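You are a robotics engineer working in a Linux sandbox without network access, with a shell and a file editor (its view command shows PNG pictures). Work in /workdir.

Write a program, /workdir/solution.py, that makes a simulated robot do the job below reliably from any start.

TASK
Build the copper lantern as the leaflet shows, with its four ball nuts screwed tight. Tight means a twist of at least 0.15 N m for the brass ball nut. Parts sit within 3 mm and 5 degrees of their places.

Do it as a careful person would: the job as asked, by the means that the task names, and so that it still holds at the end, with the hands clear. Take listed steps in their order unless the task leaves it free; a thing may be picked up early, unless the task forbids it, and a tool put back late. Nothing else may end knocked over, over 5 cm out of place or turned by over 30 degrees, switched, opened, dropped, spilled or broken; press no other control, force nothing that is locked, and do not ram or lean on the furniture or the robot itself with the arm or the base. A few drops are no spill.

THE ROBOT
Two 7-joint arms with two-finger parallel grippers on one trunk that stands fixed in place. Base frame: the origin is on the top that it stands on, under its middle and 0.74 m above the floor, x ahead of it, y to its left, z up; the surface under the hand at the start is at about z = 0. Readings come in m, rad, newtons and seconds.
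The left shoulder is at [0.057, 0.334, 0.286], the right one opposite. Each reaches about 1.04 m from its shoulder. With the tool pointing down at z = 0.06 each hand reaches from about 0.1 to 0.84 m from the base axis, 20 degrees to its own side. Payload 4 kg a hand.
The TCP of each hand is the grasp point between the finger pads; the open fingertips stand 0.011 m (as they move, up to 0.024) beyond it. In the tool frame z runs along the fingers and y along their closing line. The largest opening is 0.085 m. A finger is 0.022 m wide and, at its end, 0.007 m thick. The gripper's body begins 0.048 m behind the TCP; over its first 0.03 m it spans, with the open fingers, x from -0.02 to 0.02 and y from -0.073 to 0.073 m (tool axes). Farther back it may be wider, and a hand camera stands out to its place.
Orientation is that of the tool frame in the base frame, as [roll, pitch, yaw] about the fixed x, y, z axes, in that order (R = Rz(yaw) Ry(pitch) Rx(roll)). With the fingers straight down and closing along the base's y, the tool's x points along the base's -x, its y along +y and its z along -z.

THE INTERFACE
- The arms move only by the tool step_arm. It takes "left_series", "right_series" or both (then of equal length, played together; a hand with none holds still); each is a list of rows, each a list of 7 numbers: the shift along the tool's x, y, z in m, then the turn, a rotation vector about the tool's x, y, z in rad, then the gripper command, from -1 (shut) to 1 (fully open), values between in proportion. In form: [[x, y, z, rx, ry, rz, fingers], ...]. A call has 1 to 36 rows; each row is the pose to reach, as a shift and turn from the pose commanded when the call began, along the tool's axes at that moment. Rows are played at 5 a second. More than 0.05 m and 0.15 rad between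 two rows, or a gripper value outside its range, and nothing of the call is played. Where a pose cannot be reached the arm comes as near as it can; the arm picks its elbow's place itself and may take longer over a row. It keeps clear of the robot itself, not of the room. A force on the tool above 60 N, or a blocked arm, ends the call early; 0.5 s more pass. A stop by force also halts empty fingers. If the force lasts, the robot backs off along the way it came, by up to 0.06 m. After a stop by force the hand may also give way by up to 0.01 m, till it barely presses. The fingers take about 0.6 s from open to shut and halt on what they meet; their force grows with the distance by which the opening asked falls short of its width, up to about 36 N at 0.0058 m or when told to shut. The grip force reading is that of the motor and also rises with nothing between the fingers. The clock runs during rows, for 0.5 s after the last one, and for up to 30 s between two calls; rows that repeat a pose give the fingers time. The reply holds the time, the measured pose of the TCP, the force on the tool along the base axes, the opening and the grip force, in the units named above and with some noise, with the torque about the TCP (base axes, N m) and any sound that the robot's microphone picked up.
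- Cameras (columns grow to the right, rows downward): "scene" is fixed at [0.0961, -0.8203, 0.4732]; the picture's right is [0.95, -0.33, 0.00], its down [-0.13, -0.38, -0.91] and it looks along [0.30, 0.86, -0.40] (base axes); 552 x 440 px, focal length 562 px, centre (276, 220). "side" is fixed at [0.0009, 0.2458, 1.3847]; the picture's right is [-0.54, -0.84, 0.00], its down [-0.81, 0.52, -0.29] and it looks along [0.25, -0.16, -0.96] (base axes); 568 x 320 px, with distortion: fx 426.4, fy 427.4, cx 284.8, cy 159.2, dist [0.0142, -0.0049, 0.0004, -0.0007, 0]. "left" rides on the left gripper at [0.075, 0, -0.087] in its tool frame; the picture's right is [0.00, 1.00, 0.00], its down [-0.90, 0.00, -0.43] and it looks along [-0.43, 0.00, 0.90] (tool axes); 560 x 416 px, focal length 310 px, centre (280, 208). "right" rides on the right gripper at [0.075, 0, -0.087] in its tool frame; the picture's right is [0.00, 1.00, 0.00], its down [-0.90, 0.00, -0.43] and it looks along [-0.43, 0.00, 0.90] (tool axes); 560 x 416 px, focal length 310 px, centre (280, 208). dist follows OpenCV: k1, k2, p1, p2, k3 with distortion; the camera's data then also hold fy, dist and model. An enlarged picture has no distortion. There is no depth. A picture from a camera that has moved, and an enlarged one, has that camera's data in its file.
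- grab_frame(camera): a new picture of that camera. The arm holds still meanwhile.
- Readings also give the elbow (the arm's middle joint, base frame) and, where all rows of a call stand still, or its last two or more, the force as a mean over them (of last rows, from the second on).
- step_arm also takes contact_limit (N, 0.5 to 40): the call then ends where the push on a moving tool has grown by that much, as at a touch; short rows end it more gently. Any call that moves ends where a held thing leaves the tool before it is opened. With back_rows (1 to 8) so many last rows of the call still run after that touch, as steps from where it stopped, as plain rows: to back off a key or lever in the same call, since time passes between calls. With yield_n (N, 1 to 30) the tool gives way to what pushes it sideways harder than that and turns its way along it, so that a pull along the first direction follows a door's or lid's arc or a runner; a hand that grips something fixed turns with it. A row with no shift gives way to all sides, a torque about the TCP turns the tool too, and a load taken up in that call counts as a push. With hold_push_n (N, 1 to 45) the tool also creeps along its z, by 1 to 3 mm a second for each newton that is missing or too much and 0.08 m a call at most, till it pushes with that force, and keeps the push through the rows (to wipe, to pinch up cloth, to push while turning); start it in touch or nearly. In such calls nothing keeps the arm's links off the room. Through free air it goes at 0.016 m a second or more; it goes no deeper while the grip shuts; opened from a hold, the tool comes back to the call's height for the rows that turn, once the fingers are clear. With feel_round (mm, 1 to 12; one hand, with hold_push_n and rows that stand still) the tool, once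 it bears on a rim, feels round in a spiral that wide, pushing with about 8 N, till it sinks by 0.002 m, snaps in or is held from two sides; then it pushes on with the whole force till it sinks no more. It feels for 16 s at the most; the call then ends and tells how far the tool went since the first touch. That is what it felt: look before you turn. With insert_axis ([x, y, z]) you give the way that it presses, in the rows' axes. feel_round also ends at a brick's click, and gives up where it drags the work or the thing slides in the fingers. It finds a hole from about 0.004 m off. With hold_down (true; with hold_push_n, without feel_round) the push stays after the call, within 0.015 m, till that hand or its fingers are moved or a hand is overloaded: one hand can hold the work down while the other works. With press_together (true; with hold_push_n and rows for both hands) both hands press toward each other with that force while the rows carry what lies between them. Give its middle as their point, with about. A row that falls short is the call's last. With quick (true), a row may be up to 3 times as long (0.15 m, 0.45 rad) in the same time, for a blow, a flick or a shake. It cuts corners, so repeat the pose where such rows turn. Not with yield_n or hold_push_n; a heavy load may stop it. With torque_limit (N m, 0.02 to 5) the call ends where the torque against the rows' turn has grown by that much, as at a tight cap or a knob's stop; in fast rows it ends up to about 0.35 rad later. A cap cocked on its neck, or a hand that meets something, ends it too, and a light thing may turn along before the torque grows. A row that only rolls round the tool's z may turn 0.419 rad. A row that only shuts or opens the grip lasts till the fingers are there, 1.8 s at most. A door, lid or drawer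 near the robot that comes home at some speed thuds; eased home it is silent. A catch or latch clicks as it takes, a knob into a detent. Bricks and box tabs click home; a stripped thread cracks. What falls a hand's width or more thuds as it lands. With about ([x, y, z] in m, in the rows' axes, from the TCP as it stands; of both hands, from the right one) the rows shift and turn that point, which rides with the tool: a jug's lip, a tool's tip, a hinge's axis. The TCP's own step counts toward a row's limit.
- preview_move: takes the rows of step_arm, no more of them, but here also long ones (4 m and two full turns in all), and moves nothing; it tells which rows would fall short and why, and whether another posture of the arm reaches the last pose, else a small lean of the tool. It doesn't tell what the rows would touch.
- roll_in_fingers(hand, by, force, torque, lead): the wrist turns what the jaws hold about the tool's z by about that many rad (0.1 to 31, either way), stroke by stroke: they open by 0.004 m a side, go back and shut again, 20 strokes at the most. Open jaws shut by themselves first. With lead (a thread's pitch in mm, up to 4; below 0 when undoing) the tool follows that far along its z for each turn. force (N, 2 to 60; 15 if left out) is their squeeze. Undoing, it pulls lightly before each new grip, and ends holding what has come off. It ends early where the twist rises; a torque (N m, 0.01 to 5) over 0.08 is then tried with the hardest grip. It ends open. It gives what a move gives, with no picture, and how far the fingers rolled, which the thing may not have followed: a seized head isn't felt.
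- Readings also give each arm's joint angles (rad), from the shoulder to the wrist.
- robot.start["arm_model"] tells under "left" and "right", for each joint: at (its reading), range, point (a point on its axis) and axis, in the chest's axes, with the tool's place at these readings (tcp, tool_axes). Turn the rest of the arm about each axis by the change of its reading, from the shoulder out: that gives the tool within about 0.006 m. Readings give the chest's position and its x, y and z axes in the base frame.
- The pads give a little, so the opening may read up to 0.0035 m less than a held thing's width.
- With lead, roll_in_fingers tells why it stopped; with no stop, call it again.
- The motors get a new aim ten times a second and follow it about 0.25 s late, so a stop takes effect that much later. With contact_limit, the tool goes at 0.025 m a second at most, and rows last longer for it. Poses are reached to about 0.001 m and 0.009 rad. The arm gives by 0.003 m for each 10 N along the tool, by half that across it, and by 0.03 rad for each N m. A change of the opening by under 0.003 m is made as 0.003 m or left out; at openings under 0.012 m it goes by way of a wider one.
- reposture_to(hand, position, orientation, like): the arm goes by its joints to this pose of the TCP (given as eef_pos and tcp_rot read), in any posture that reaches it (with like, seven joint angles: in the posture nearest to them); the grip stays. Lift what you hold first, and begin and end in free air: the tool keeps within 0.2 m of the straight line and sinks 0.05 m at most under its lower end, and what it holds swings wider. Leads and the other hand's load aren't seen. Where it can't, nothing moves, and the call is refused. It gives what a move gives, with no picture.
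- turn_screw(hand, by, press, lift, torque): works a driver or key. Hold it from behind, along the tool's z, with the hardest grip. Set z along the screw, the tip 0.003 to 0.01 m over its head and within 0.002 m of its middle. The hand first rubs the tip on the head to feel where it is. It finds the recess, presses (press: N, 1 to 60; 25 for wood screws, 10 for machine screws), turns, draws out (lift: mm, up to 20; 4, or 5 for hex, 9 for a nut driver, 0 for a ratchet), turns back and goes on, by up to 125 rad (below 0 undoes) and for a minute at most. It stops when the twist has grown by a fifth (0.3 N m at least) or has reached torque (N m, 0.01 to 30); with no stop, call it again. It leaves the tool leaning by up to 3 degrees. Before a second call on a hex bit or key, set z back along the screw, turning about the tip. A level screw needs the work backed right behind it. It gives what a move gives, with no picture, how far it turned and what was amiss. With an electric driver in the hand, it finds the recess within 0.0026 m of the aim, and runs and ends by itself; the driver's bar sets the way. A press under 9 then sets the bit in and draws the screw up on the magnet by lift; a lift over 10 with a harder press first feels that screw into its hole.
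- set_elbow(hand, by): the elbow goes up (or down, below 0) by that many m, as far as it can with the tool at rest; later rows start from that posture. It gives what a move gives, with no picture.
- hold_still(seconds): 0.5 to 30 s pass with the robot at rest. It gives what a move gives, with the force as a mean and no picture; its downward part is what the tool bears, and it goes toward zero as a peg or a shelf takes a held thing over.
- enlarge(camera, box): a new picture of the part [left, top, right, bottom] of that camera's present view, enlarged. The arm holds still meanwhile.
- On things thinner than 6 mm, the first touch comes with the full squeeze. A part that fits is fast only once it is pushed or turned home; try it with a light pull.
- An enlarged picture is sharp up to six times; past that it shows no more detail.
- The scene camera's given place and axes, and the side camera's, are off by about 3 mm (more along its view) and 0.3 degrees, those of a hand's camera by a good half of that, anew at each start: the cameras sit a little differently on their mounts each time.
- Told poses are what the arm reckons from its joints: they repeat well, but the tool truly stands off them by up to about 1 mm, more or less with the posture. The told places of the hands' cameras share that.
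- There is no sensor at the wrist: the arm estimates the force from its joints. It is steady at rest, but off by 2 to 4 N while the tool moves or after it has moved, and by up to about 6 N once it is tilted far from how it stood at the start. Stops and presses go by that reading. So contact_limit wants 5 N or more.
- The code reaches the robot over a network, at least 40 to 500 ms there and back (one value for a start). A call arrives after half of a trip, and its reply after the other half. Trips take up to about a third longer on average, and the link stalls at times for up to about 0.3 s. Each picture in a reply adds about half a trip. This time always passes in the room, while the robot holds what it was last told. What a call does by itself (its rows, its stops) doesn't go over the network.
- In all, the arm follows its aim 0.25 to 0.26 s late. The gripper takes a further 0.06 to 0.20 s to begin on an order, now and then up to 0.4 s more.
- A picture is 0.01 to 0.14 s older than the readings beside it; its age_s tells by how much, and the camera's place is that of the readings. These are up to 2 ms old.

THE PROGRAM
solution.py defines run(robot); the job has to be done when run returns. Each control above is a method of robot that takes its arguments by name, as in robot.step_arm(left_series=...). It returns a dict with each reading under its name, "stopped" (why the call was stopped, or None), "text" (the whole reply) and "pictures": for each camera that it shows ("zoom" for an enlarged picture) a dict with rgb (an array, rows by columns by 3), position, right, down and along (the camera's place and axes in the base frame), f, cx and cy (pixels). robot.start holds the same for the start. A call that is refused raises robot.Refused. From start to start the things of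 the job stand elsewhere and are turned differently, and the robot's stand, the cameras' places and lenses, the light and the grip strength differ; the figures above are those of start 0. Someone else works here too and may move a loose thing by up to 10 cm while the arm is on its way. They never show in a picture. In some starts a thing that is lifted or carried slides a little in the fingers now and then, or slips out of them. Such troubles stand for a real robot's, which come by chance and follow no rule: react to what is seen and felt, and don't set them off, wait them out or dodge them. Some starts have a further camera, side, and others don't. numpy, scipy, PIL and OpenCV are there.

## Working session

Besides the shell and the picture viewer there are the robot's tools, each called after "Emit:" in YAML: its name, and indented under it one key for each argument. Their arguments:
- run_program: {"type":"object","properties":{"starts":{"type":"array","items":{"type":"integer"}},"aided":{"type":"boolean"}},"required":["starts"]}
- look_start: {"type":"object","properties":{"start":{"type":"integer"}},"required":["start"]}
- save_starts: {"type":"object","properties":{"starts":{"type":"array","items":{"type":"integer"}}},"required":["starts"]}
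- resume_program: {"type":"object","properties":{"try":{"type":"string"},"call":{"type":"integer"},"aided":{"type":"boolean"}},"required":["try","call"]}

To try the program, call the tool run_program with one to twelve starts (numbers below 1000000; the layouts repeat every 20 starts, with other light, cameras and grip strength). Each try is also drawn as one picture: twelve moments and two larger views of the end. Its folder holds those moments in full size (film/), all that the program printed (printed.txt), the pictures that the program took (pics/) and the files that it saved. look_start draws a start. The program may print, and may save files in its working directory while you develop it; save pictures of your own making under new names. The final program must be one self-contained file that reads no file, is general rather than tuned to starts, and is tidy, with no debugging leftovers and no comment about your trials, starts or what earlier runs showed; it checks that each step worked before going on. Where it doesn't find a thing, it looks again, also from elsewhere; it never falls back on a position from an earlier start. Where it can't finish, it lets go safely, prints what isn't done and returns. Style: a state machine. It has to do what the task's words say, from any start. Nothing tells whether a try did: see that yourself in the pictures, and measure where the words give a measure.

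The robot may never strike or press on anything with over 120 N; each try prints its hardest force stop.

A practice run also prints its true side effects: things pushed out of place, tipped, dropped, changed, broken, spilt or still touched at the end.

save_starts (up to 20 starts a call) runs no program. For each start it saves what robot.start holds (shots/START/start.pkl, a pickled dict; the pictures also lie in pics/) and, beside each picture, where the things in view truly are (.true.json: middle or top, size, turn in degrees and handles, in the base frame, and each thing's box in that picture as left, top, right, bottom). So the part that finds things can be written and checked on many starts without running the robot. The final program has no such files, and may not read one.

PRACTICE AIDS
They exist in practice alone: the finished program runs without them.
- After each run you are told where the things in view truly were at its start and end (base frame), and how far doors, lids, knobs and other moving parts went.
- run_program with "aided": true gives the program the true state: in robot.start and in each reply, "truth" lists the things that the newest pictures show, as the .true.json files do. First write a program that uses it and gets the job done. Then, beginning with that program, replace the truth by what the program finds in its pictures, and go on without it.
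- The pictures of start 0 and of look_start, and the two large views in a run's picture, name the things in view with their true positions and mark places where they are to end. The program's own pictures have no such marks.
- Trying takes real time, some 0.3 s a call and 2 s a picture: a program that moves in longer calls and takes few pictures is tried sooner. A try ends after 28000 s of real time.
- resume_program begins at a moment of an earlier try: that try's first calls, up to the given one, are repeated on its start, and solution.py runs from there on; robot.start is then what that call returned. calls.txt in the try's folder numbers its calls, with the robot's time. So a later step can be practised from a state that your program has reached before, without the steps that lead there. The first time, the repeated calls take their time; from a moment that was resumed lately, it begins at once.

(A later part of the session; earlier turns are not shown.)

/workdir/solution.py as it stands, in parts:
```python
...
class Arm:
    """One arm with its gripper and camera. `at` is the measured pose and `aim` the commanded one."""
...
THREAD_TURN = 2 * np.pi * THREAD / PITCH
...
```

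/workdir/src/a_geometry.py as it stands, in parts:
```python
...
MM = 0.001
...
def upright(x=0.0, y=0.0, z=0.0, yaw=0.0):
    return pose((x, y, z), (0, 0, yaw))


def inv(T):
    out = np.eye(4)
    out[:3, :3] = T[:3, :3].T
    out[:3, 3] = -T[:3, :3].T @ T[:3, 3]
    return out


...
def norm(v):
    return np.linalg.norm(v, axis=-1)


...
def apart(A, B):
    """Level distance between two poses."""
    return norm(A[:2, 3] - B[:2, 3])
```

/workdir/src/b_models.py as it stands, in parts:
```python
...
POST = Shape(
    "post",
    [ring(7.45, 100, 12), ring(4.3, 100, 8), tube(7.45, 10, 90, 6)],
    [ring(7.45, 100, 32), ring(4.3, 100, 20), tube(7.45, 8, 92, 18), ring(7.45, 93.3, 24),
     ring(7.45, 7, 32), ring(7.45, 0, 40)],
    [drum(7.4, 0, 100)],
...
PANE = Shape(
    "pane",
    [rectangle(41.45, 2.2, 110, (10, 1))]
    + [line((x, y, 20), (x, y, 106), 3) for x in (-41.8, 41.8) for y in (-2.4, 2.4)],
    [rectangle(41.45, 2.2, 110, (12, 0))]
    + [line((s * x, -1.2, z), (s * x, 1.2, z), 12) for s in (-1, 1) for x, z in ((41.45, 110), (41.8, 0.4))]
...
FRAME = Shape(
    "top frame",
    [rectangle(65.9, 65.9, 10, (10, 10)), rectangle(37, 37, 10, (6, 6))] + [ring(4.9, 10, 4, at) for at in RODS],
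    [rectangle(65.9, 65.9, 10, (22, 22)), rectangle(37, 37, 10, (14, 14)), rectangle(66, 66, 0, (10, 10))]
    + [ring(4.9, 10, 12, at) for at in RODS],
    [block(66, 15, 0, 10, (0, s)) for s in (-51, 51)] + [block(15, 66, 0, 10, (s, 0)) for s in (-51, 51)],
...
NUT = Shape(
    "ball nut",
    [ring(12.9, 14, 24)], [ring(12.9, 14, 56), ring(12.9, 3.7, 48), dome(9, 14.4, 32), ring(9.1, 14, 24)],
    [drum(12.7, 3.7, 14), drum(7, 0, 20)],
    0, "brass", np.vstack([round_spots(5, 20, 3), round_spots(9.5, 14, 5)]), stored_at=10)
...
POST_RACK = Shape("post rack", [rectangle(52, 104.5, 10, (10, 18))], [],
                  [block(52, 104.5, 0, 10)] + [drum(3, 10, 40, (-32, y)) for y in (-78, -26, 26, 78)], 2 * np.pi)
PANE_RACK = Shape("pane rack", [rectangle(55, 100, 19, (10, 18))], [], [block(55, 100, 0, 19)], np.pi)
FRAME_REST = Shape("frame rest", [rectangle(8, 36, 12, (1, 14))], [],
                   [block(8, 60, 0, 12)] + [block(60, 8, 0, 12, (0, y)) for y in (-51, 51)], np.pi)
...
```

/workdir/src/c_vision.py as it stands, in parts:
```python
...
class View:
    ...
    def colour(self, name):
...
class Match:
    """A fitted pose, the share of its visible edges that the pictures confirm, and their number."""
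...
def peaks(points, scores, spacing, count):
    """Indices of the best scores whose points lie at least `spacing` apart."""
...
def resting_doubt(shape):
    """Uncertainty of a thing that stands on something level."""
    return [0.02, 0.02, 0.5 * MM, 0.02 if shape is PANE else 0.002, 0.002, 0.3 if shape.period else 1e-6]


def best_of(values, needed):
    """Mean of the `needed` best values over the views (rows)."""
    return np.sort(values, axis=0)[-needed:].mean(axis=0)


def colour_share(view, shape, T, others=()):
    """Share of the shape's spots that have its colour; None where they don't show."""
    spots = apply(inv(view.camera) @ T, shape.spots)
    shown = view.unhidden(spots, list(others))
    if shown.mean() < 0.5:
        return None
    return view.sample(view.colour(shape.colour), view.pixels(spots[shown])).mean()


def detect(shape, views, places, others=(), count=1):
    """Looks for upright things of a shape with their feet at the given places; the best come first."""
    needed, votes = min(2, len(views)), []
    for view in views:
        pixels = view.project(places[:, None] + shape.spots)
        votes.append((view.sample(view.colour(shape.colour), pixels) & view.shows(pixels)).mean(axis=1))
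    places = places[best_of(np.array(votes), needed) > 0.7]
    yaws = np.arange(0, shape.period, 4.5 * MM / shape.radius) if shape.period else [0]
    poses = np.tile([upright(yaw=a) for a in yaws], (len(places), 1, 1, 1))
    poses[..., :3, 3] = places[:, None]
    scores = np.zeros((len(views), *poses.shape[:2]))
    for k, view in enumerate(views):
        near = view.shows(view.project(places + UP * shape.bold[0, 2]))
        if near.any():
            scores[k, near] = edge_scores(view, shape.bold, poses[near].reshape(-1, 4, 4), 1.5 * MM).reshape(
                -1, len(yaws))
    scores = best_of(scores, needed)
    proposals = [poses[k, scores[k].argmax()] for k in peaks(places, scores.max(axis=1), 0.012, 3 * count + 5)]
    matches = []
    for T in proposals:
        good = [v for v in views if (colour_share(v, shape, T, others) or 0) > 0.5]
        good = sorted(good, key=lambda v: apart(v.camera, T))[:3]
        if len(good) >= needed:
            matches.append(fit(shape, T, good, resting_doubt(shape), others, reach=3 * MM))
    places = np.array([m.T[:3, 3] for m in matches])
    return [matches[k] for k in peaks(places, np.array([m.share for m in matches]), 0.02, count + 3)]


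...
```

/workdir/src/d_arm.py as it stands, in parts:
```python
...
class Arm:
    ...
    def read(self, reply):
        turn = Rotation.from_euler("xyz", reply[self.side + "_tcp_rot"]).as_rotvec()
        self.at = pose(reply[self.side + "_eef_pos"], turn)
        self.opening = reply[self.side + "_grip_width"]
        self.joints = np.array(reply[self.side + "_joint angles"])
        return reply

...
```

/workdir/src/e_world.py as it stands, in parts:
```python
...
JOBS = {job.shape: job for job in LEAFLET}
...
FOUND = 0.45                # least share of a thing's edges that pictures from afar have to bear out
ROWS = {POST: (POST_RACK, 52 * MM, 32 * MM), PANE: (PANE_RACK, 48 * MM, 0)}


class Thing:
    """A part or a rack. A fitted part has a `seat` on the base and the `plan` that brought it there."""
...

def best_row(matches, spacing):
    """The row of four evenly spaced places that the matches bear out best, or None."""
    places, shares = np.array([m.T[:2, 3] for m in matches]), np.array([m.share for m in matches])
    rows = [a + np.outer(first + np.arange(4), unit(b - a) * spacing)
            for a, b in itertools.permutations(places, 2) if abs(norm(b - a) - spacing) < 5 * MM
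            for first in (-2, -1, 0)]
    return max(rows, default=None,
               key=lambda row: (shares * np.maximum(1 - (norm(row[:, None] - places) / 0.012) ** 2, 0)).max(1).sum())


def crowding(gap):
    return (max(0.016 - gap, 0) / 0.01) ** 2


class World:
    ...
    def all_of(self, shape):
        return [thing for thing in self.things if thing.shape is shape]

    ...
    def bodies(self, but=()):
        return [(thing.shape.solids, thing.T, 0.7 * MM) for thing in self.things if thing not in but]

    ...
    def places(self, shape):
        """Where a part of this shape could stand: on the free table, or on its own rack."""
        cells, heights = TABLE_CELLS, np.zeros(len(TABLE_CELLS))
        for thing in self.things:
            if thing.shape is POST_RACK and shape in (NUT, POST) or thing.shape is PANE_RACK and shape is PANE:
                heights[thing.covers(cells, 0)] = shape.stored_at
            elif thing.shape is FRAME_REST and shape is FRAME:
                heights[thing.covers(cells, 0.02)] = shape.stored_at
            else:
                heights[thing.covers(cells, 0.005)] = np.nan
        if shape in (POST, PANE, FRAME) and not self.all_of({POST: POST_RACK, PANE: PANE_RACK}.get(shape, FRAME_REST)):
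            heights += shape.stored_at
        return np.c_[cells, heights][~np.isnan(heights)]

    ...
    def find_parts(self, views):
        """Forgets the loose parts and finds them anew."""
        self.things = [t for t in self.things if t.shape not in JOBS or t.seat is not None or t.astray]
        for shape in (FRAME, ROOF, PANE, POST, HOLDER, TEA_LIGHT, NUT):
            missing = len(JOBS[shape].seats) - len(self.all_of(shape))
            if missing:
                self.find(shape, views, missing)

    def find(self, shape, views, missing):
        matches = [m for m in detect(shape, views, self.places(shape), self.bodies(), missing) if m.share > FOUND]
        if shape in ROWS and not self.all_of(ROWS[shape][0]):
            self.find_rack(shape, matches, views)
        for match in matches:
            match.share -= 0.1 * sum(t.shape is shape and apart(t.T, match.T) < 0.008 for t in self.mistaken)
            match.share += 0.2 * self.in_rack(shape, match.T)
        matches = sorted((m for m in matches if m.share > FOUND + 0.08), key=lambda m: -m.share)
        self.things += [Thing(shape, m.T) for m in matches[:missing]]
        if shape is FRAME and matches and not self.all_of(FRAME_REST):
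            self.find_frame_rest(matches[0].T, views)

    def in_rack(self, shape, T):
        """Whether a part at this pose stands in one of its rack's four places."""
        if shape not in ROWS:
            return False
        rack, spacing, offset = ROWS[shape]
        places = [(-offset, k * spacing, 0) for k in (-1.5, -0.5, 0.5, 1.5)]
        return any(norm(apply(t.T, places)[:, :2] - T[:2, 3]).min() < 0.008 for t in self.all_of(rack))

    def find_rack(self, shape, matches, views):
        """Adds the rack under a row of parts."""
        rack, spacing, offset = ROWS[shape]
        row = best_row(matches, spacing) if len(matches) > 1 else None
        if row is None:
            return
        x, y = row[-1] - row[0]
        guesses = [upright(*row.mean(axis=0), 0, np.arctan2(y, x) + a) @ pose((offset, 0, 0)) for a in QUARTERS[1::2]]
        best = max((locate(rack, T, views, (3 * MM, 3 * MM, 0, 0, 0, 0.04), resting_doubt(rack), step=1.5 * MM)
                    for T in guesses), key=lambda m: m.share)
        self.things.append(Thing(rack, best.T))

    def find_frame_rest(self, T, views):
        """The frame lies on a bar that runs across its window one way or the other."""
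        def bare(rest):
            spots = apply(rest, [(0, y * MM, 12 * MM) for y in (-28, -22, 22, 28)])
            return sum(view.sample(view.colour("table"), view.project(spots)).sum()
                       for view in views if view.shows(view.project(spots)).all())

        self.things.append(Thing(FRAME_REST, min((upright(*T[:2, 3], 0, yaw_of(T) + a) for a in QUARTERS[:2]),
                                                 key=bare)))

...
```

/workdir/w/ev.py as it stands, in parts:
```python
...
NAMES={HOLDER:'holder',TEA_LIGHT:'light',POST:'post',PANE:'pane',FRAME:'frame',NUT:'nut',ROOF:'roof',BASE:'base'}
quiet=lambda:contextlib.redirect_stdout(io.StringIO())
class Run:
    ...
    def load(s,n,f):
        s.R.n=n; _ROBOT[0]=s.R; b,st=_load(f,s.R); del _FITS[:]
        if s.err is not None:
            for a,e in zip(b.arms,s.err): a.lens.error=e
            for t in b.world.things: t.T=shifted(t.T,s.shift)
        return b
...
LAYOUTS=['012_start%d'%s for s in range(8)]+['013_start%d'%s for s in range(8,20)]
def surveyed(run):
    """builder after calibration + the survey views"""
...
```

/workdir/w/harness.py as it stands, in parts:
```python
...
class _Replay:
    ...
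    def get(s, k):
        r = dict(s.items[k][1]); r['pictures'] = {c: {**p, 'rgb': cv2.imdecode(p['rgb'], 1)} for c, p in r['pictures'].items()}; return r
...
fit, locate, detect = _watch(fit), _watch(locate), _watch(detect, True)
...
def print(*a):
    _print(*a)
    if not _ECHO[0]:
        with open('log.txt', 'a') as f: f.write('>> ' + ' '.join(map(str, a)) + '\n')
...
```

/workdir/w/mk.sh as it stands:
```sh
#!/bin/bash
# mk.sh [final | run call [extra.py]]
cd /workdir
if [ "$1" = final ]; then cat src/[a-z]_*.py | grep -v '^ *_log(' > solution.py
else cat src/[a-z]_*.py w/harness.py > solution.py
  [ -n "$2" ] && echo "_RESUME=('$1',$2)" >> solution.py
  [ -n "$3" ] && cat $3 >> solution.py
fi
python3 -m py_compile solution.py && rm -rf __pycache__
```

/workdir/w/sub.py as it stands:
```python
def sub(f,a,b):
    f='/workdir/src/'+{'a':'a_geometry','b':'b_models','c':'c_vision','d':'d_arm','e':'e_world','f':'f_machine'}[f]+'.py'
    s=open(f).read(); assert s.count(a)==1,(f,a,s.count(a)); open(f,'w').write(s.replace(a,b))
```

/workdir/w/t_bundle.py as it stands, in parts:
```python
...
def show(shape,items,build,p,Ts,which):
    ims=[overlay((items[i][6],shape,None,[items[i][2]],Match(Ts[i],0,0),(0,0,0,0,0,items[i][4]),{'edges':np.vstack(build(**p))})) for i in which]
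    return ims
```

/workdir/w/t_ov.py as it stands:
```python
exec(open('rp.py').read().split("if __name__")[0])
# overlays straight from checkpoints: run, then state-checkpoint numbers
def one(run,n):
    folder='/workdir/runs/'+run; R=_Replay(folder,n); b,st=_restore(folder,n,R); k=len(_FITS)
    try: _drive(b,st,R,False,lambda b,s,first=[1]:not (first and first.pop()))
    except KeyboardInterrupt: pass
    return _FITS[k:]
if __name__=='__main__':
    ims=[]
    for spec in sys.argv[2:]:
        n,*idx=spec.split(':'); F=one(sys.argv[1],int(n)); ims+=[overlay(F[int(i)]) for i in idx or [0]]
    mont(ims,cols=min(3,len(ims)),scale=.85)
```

```bash
cd /workdir/w; cat > /tmp/q.py <<'EOF'
import json,glob,numpy as np,collections
D=collections.defaultdict(list)
for f in glob.glob('/workdir/shots/*/pics/*.true.json'):
    d=json.load(open(f)); d=d if isinstance(d,list) else d.get('things',d)
    for t in d:
        c=t.get('centre') or t.get('middle')
        if c: D[t['name']].append(c)
for k,v in D.items(): v=np.array(v); print(k,len(v),v.min(0),v.max(0))
EOF
python3 /tmp/q.py
python3 - <<'EOF'
from sub import sub
sub('c','''def detect(shape, views, places, others=(), count=1):
    """Looks for upright things of a shape with their feet at the given places; the best come first."""
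    needed, votes = min(2, len(views)), []
''','''def confirm(shape, poses, views, others=()):
    """Fits the shape at those poses where two views show its colour."""
    matches = []
    for T in poses:
        good = sorted((v for v in views if colour_share(v, shape, T, others) > 0.5), key=lambda v: apart(v.camera, T))
        if len(good) >= 2:
            matches.append(fit(shape, T, good[:3], resting_doubt(shape), others, reach=3 * MM))
    return matches


def distinct(matches, count):
    """The best matches that lie apart from each other, best first."""
    places = np.array([m.T[:3, 3] for m in matches])
    return [matches[k] for k in peaks(places, np.array([m.share for m in matches]), 0.02, count)]


def detect(shape, views, places, others=(), count=1):
    """Looks for upright things of a shape with their feet at the given places; the best come first."""
    votes = []
''')
sub('c','''    matches = []
    for T in proposals:
        good = [v for v in views if (colour_share(v, shape, T, others) or 0) > 0.5]
        good = sorted(good, key=lambda v: apart(v.camera, T))[:3]
        if len(good) >= needed:
            matches.append(fit(shape, T, good, resting_doubt(shape), others, reach=3 * MM))
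    places = np.array([m.T[:3, 3] for m in matches])
    return [matches[k] for k in peaks(places, np.array([m.share for m in matches]), 0.02, count + 3)]
''','''    return distinct(confirm(shape, proposals, views, others), count + 3)
''')
sub('c','''def best_of(values, needed):
    """Mean of the `needed` best values over the views (rows)."""
    return np.sort(values, axis=0)[-needed:].mean(axis=0)
''','''def best_two(values):
    """Mean of the two best values over the views (rows)."""
    return np.sort(values, axis=0)[-2:].mean(axis=0)
''')
sub('c','best_of(np.array(votes), needed)','best_two(votes)')
sub('c','best_of(scores, needed)','best_two(scores)')
sub('c','''its colour; None where they don't show."""''','''its colour; 0 where they don't show."""''')
sub('c','''    if shown.mean() < 0.5:
        return None''','''    if shown.mean() < 0.5:
        return 0.0''')
sub('e','''ROWS = {POST: (POST_RACK, 52 * MM, 32 * MM), PANE: (PANE_RACK, 48 * MM, 0)}
''','''RACKS = {POST: POST_RACK, PANE: PANE_RACK, FRAME: FRAME_REST}
SLOTS = {POST: [upright(-32 * MM, y * MM, POST.stored_at) for y in (-78, -26, 26, 78)],
         PANE: [upright(0, y * MM, PANE.stored_at) for y in (-71, -23.7, 23.7, 71)]}
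''')
s=open('/workdir/src/e_world.py').read()
a=s.index('def best_row'); b=s.index('def crowding'); s=s[:a]+s[b:]
a=s.index('    def find(self, shape'); b=s.index('    def find_frame_rest')
s=s[:a]+'''    def find(self, shape, views, missing):
        """Adds the likeliest parts of a shape. A slot of their rack speaks for one, an earlier mistake against it."""
        others = self.bodies()
        matches = [m for m in detect(shape, views, self.places(shape), others, missing) if m.share > FOUND]
        if shape in SLOTS:
            if not self.all_of(RACKS[shape]):
                self.find_rack(shape, matches, views)
            slots = [rack.T @ slot for rack in self.all_of(RACKS[shape]) for slot in SLOTS[shape]]
            matches += [Match(m.T, m.share + 0.2, m.count) for m in confirm(shape, slots, views, others)
                        if m.share > FOUND]
        for match in matches:
            match.share -= 0.1 * sum(t.shape is shape and apart(t.T, match.T) < 0.008 for t in self.mistaken)
        matches = [m for m in distinct(matches, missing) if m.share > FOUND + 0.08]
        self.things += [Thing(shape, m.T) for m in matches]
        if shape is FRAME and matches and not self.all_of(FRAME_REST):
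            self.find_frame_rest(matches[0].T, views)

    def find_rack(self, shape, matches, views):
        """Adds the rack, which is sought under pairs of parts that stand as far apart as two of its slots."""
        rack, guesses = RACKS[shape], []
        for a, b in sorted(itertools.permutations(matches, 2), key=lambda pair: -pair[0].share - pair[1].share):
            x, y = (b.T - a.T)[:2, 3]
            guesses += [upright(*a.T[:2, 3], shape.stored_at, np.arctan2(-x, y)) @ inv(first)
                        for first, second in itertools.combinations(SLOTS[shape], 2)
                        if abs(apart(first, second) - np.hypot(x, y)) < 5 * MM]
        found = distinct([locate(rack, T, views, (3 * MM, 3 * MM, 0, 0, 0, 0.04), resting_doubt(rack), step=1.5 * MM)
                          for T in guesses[:12]], 1)
        self.things += [Thing(rack, m.T) for m in found if m.share > FOUND]

'''+s[b:]
s=s.replace("if shape in (POST, PANE, FRAME) and not self.all_of({POST: POST_RACK, PANE: PANE_RACK}.get(shape, FRAME_REST)):","if shape in RACKS and not self.all_of(RACKS[shape]):")
open('/workdir/src/e_world.py','w').write(s)
EOF
grep -n "ROWS\b" ../src/*.py | grep -v "SETTLING\|SURVEY"; ./mk.sh
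cat > t_det3.py <<'EOF'
exec(open('ev.py').read())
import time
for run in [LAYOUTS[int(a)] if a.isdigit() else a for a in sys.argv[1:]] or LAYOUTS:
    b,V,tr=surveyed(run); out=[]; W=b.world; t0=time.time(); _c=confirm; got=[]
    def confirm(shape,poses,views,others=()):
        ms=_c(shape,poses,views,others)
        if len(poses)==4: got.append('%s slots '%shape.name+' '.join('%.2f(%.1f %.1f)'%(m.share,*(inv(min(poses,key=lambda T:apart(T,m.T)))@m.T)[:2,3]*1e3) for m in ms))
        return ms
    with quiet(): W.find_parts(V)
    confirm=_c
    racks={}
    for f in _FITS:
        if 'rack' in f[1].name: racks.setdefault(f[1].name,[]).append(round(f[4].share,2))
    for sh in NAMES:
        P=np.array([t['centre'][:2] for t in tr if t['name'].endswith(NAMES[sh])]); e=sorted(norm(P-t.T[:2,3]).min()*1e3 for t in W.all_of(sh))
        want=len(JOBS[sh].seats) if sh in JOBS else 1
        if len(e)!=want or max(e[:3] if sh is NUT else e)>3: out.append('%s!! %s'%(NAMES[sh],np.round(e,1)))
    print(run[9:],'%.0fs'%(time.time()-t0),{k:sorted(set(v))[::-1][:4] for k,v in racks.items()},*got,*out,flush=True)
EOF
(python3 t_det3.py 016_start9 0 1 2 3 4 5 6 7 8 9 > o1.txt &  python3 t_det3.py 016_start8 10 11 12 13 14 15 16 17 18 19 > o2.txt; wait); cat o1.txt o2.txt
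```

```text
lantern base 80 [ 0.155 -0.222  0.073] [0.398 0.094 0.073]
copper candle holder 80 [ 0.014 -0.663  0.018] [0.535 0.015 0.018]
white tea light 80 [ 0.099 -0.62   0.01 ] [0.593 0.078 0.01 ]
copper post 320 [ 0.21 -0.1   0.06] [0.373 0.398 0.06 ]
amber pane 320 [ 0.194 -0.496  0.061] [0.469 0.001 0.061]
walnut top frame 80 [ 0.363 -0.003  0.017] [0.494 0.268 0.017]
copper pyramid roof 80 [ 0.196 -0.519  0.037] [0.567 0.009 0.037]
brass ball nut 240 [ 0.076 -0.254  0.012] [0.589 0.461 0.022]Traceback (most recent call last):
  File "/workdir/w/t_det3.py", line 18, in <module>
    print(run[9:],'%.0fs'%(time.time()-t0),{k:sorted(set(v))[::-1][:4] for k,v in racks.items()},*got,*out,flush=True)
    ~~~~~^^^^^^^^^^^^^^^^^^^^^^^^^^^^^^^^^^^^^^^^^^^^^^^^^^^^^^^^^^^^^^^^^^^^^^^^^^^^^^^^^^^^^^^^^^^^^^^^^^^^^^^^^^^^^
TypeError: print() got an unexpected keyword argument 'flush'
Traceback (most recent call last):
  File "/workdir/w/t_det3.py", line 18, in <module>
    print(run[9:],'%.0fs'%(time.time()-t0),{k:sorted(set(v))[::-1][:4] for k,v in racks.items()},*got,*out,flush=True)
    ~~~~~^^^^^^^^^^^^^^^^^^^^^^^^^^^^^^^^^^^^^^^^^^^^^^^^^^^^^^^^^^^^^^^^^^^^^^^^^^^^^^^^^^^^^^^^^^^^^^^^^^^^^^^^^^^^^
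TypeError: print() got an unexpected keyword argument 'flush'
```

```bash
cd /workdir/w; sed -i 's/,flush=True//' t_det3.py; (python3 t_det3.py 016_start9 0 1 2 3 4 5 6 7 8 9 > o1.txt &  python3 t_det3.py 016_start8 10 11 12 13 14 15 16 17 18 19 > o2.txt; wait); cat o1.txt o2.txt | sed 's/pane slots/\n   pane/; s/post slots/\n   post/'
```

```text
9 13s {'pane rack': [np.float32(0.87), np.float32(0.55), np.float32(0.47), np.float32(0.34)], 'post rack': [np.float32(0.94), np.float32(0.55), np.float32(0.49), np.float32(0.33)]} 
   pane 0.69(-0.1 -1.6) 0.80(0.1 -0.9) 0.74(-0.1 -0.0) 0.77(0.2 0.6) 
   post 0.80(-0.0 -0.3) 0.75(-0.3 -0.2) 0.76(-0.2 -0.2) 0.80(-0.2 -0.4)
0 14s {'pane rack': [np.float32(0.86), np.float32(0.85), np.float32(0.56), np.float32(0.55)], 'post rack': [np.float32(0.93), np.float32(0.46), np.float32(0.34), np.float32(0.27)]} 
   pane 0.78(-0.1 -1.5) 0.84(-0.1 -0.6) 0.76(0.1 -1.4) 0.78(0.0 -0.1) 
   post 0.73(-0.4 -0.5) 0.67(-0.1 -0.7) 0.65(-0.1 -0.6) 0.69(-0.1 -0.4)
1 13s {'pane rack': [np.float32(0.81), np.float32(0.54), np.float32(0.53), np.float32(0.46)], 'post rack': [np.float32(0.94), np.float32(0.5), np.float32(0.49), np.float32(0.33)]} 
   pane 0.77(-0.6 -0.5) 0.70(0.3 -0.0) 0.79(0.3 1.7) 0.78(0.0 1.4) 
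   post 0.76(-0.1 -0.1) 0.84(0.2 0.2) 0.81(0.1 0.4) 0.70(-0.2 -0.4)
2 14s {'pane rack': [np.float32(0.9), np.float32(0.52), np.float32(0.46), np.float32(0.36)], 'post rack': [np.float32(0.86), np.float32(0.85), np.float32(0.46), np.float32(0.43)]} 
   pane 0.74(-0.1 -2.0) 0.79(-0.1 -0.8) 0.82(-0.4 0.7) 0.68(1.0 1.3) 
   post 0.71(-0.2 -0.6) 0.72(-0.2 -0.5) 0.65(-0.1 -0.5) 0.71(-0.2 -0.4)
3 15s {'pane rack': [np.float32(0.82), np.float32(0.57), np.float32(0.46)], 'post rack': [np.float32(0.76), np.float32(0.72), np.float32(0.43), np.float32(0.32)]} 
   pane 0.78(-0.1 -0.7) 0.74(-0.1 -0.3) 0.66(-0.2 0.2) 0.71(-0.0 0.8) 
   post 0.71(-0.5 0.7) 0.68(-0.6 1.1) 0.67(-0.6 0.4) 0.74(-0.2 0.2)
4 14s {'pane rack': [np.float32(0.85), np.float32(0.54), np.float32(0.53), np.float32(0.49)], 'post rack': [np.float32(0.91), np.float32(0.49), np.float32(0.45), np.float32(0.35)]} 
   pane 0.70(0.0 -0.7) 0.67(-0.3 0.2) 0.60(0.2 0.5) 0.69(0.4 1.7) 
   post 0.68(-0.1 -0.5) 0.67(-0.3 -0.9) 0.70(0.4 -0.6) 0.75(0.1 -0.4)
5 13s {'pane rack': [np.float32(0.67), np.float32(0.43), np.float32(0.42), np.float32(0.41)], 'post rack': [np.float32(0.82), np.float32(0.42), np.float32(0.4), np.float32(0.26)]} 
   pane 0.77(-0.5 1.0) 0.72(-0.4 0.6) 0.79(-0.4 0.8) 0.72(0.2 -0.1) 
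   post 0.76(-0.0 -0.6) 0.76(-0.2 -0.2) 0.69(-0.0 -0.4) 0.77(-0.2 -0.5)
6 13s {'pane rack': [np.float32(0.85), np.float32(0.54), np.float32(0.48), np.float32(0.44)], 'post rack': [np.float32(0.99), np.float32(0.56), np.float32(0.54), np.float32(0.38)]} 
   pane 0.79(0.3 -0.9) 0.84(0.4 0.5) 0.78(0.2 1.3) 0.81(0.2 1.8) 
   post 0.81(-0.0 -0.1) 0.85(0.3 -0.8) 0.81(0.0 -0.7) 0.76(-0.0 -0.5)
7 15s {'pane rack': [np.float32(0.82), np.float32(0.81), np.float32(0.8), np.float32(0.51)], 'post rack': [np.float32(0.91), np.float32(0.52), np.float32(0.43), np.float32(0.37)]} 
   pane 0.72(-0.5 -0.1) 0.70(-0.6 1.0) 0.73(-0.3 0.5) 0.69(-0.2 1.0) 
   post 0.71(-0.5 -0.4) 0.72(-0.4 -0.5) 0.71(-0.6 -0.5) 0.70(-0.7 -0.6)
8 13s {'pane rack': [np.float32(0.85), np.float32(0.51), np.float32(0.5), np.float32(0.4)], 'post rack': [np.float32(0.89), np.float32(0.49), np.float32(0.41), np.float32(0.27)]} 
   pane 0.71(-0.1 -1.0) 0.72(-0.2 -1.5) 0.73(0.0 -0.7) 0.78(0.1 0.5) 
   post 0.73(-0.2 -0.0) 0.77(-0.2 0.1) 0.77(-0.2 0.1) 0.70(-0.3 -0.2)
9 13s {'pane rack': [np.float32(0.81), np.float32(0.53), np.float32(0.46), np.float32(0.45)], 'post rack': [np.float32(0.94), np.float32(0.55), np.float32(0.48), np.float32(0.34)]} 
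   pane 0.71(-0.1 -1.8) 0.78(-0.2 -1.3) 0.79(0.0 0.3) 0.72(0.2 -0.4) 
   post 0.78(-0.0 -0.5) 0.74(-0.2 -0.5) 0.76(-0.3 -0.5) 0.77(-0.2 -0.7)
8 12s {'pane rack': [np.float32(0.85), np.float32(0.84), np.float32(0.5), np.float32(0.47)], 'post rack': [np.float32(0.89), np.float32(0.52), np.float32(0.51), np.float32(0.41)]} 
   pane 0.78(-0.0 -1.6) 0.67(-0.2 -1.0) 0.81(-0.2 -0.5) 0.77(-0.0 1.1) 
   post 0.75(-0.0 0.0) 0.77(-0.1 0.0) 0.82(-0.2 0.1) 0.72(-0.2 -0.1)
10 12s {'pane rack': [np.float32(0.83), np.float32(0.82), np.float32(0.81), np.float32(0.4)], 'post rack': [np.float32(0.94), np.float32(0.57), np.float32(0.56), np.float32(0.43)]} 
   pane 0.87(-0.0 -0.3) 0.81(-0.2 0.9) 0.78(-0.2 1.4) 0.68(-0.6 0.3) 
   post 0.79(-0.5 0.1) 0.81(-0.5 -0.0) 0.75(-0.0 -0.0) 0.82(-0.3 -0.2)
11 15s {'pane rack': [np.float32(0.76), np.float32(0.74), np.float32(0.7), np.float32(0.57)], 'post rack': [np.float32(0.86), np.float32(0.85), np.float32(0.47), np.float32(0.46)]} 
   pane 0.61(0.9 0.1) 0.60(1.1 -0.6) 0.62(1.3 -0.3) 0.63(1.4 0.4) 
   post 0.78(-0.2 -0.7) 0.78(-0.2 -0.5) 0.76(-0.0 -0.3) 0.74(-0.0 -0.2)
12 12s {'pane rack': [np.float32(0.73), np.float32(0.72), np.float32(0.42), np.float32(0.31)], 'post rack': [np.float32(0.95), np.float32(0.52), np.float32(0.5), np.float32(0.36)]} 
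   pane 0.78(0.6 -0.5) 0.72(-0.2 1.3) 0.72(0.6 -0.2) 0.82(0.1 0.8) 
   post 0.77(0.2 0.1) 0.78(-0.1 0.2) 0.80(-0.2 -0.0) 0.80(-0.1 0.1)
13 13s {'pane rack': [np.float32(0.78), np.float32(0.53), np.float32(0.52), np.float32(0.51)], 'post rack': [np.float32(0.86), np.float32(0.48), np.float32(0.47), np.float32(0.32)]} 
   pane 0.80(-0.2 -0.9) 0.86(0.1 -0.6) 0.80(0.0 -0.3) 0.81(-0.0 0.8) 
   post 0.59(0.4 -0.5) 0.64(0.5 -0.5) 0.66(0.4 -0.3) 0.72(0.2 -0.0)
14 16s {'pane rack': [np.float32(0.82), np.float32(0.81), np.float32(0.55), np.float32(0.54)], 'post rack': [np.float32(0.84), np.float32(0.83), np.float32(0.55), np.float32(0.38)]} 
   pane 0.74(0.1 -0.5) 0.76(0.2 -0.0) 0.81(0.4 0.7) 0.75(0.1 1.2) 
   post 0.77(0.4 0.1) 0.67(-0.0 0.5) 0.67(0.2 0.4) 0.69(-0.1 0.5)
15 13s {'pane rack': [np.float32(0.88), np.float32(0.52), np.float32(0.51), np.float32(0.5)], 'post rack': [np.float32(0.92), np.float32(0.91), np.float32(0.48), np.float32(0.47)]} 
   pane 0.80(0.1 -0.0) 0.83(0.3 0.4) 0.74(0.1 0.8) 0.77(0.4 2.7) 
   post 0.75(0.1 -0.6) 0.74(-0.2 -0.5) 0.79(-0.6 -0.2) 0.75(0.1 -0.2)
16 14s {'pane rack': [np.float32(0.63), np.float32(0.62), np.float32(0.4), np.float32(0.37)], 'post rack': [np.float32(0.84), np.float32(0.46), np.float32(0.45), np.float32(0.3)]} 
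   pane 0.57(1.5 -0.4) 0.64(0.1 -0.6) 0.68(0.3 0.4) 0.63(0.7 2.7) 
   post 0.78(-0.2 -0.2) 0.77(-0.1 -0.2) 0.80(-0.1 -0.2) 0.65(-0.3 -1.1) holder!! [3.4]
17 13s {'pane rack': [np.float32(0.84), np.float32(0.49), np.float32(0.44), np.float32(0.43)], 'post rack': [np.float32(0.95), np.float32(0.51), np.float32(0.36), np.float32(0.19)]} 
   pane 0.77(-0.0 -0.3) 0.79(-0.2 -0.9) 0.83(0.0 -0.0) 0.77(-0.1 0.6) 
   post 0.76(-0.0 -0.2) 0.81(-0.1 -0.3) 0.80(-0.0 -0.3) 0.82(-0.0 -0.4)
18 13s {'pane rack': [np.float32(0.88), np.float32(0.5), np.float32(0.49), np.float32(0.36)], 'post rack': [np.float32(0.82), np.float32(0.81), np.float32(0.46), np.float32(0.39)]} 
   pane 0.78(0.4 -1.5) 0.74(0.3 -0.3) 0.80(-0.1 -0.9) 0.81(0.1 1.5) 
   post 0.67(-0.1 -0.3) 0.70(-0.3 -0.1) 0.67(-0.7 0.1) 0.66(-0.3 -0.5)
19 15s {'pane rack': [np.float32(0.91), np.float32(0.9), np.float32(0.6), np.float32(0.54)], 'post rack': [np.float32(0.89), np.float32(0.47), np.float32(0.45), np.float32(0.4)]} 
   pane 0.79(-0.2 -0.6) 0.78(-0.1 -0.9) 0.75(-0.1 0.3) 0.74(-0.0 1.4) 
   post 0.75(-0.3 -0.1) 0.63(-0.1 -0.2) 0.66(-0.2 -0.1) 0.73(-0.1 0.1)
```

```bash
cd /workdir/w; python3 - <<'EOF'
from sub import sub
sub('e','(-71, -23.7, 23.7, 71)','(-71.7, -23.9, 23.9, 71.7)')
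EOF
cat > x_fast.py <<'EOF'
# practice only: nuts are merely started on their threads, which makes a try three times quicker
THREAD = 0.2 * MM; THREAD_TURN = 1.0
for _s in JOBS[NUT].seats: _s[2, 3] = 142.3 * MM
_roll = Arm.roll
Arm.roll = lambda self, by, torque: (_roll(self, 1.0, torque)[0] + 1, True)
EOF
./mk.sh "" "" w/x_fast.py; tail -5 ../solution.py
```

```text
# practice only: nuts are merely started on their threads, which makes a try three times quicker
THREAD = 0.2 * MM; THREAD_TURN = 1.0
for _s in JOBS[NUT].seats: _s[2, 3] = 142.3 * MM
_roll = Arm.roll
Arm.roll = lambda self, by, torque: (_roll(self, 1.0, torque)[0] + 1, True)
```

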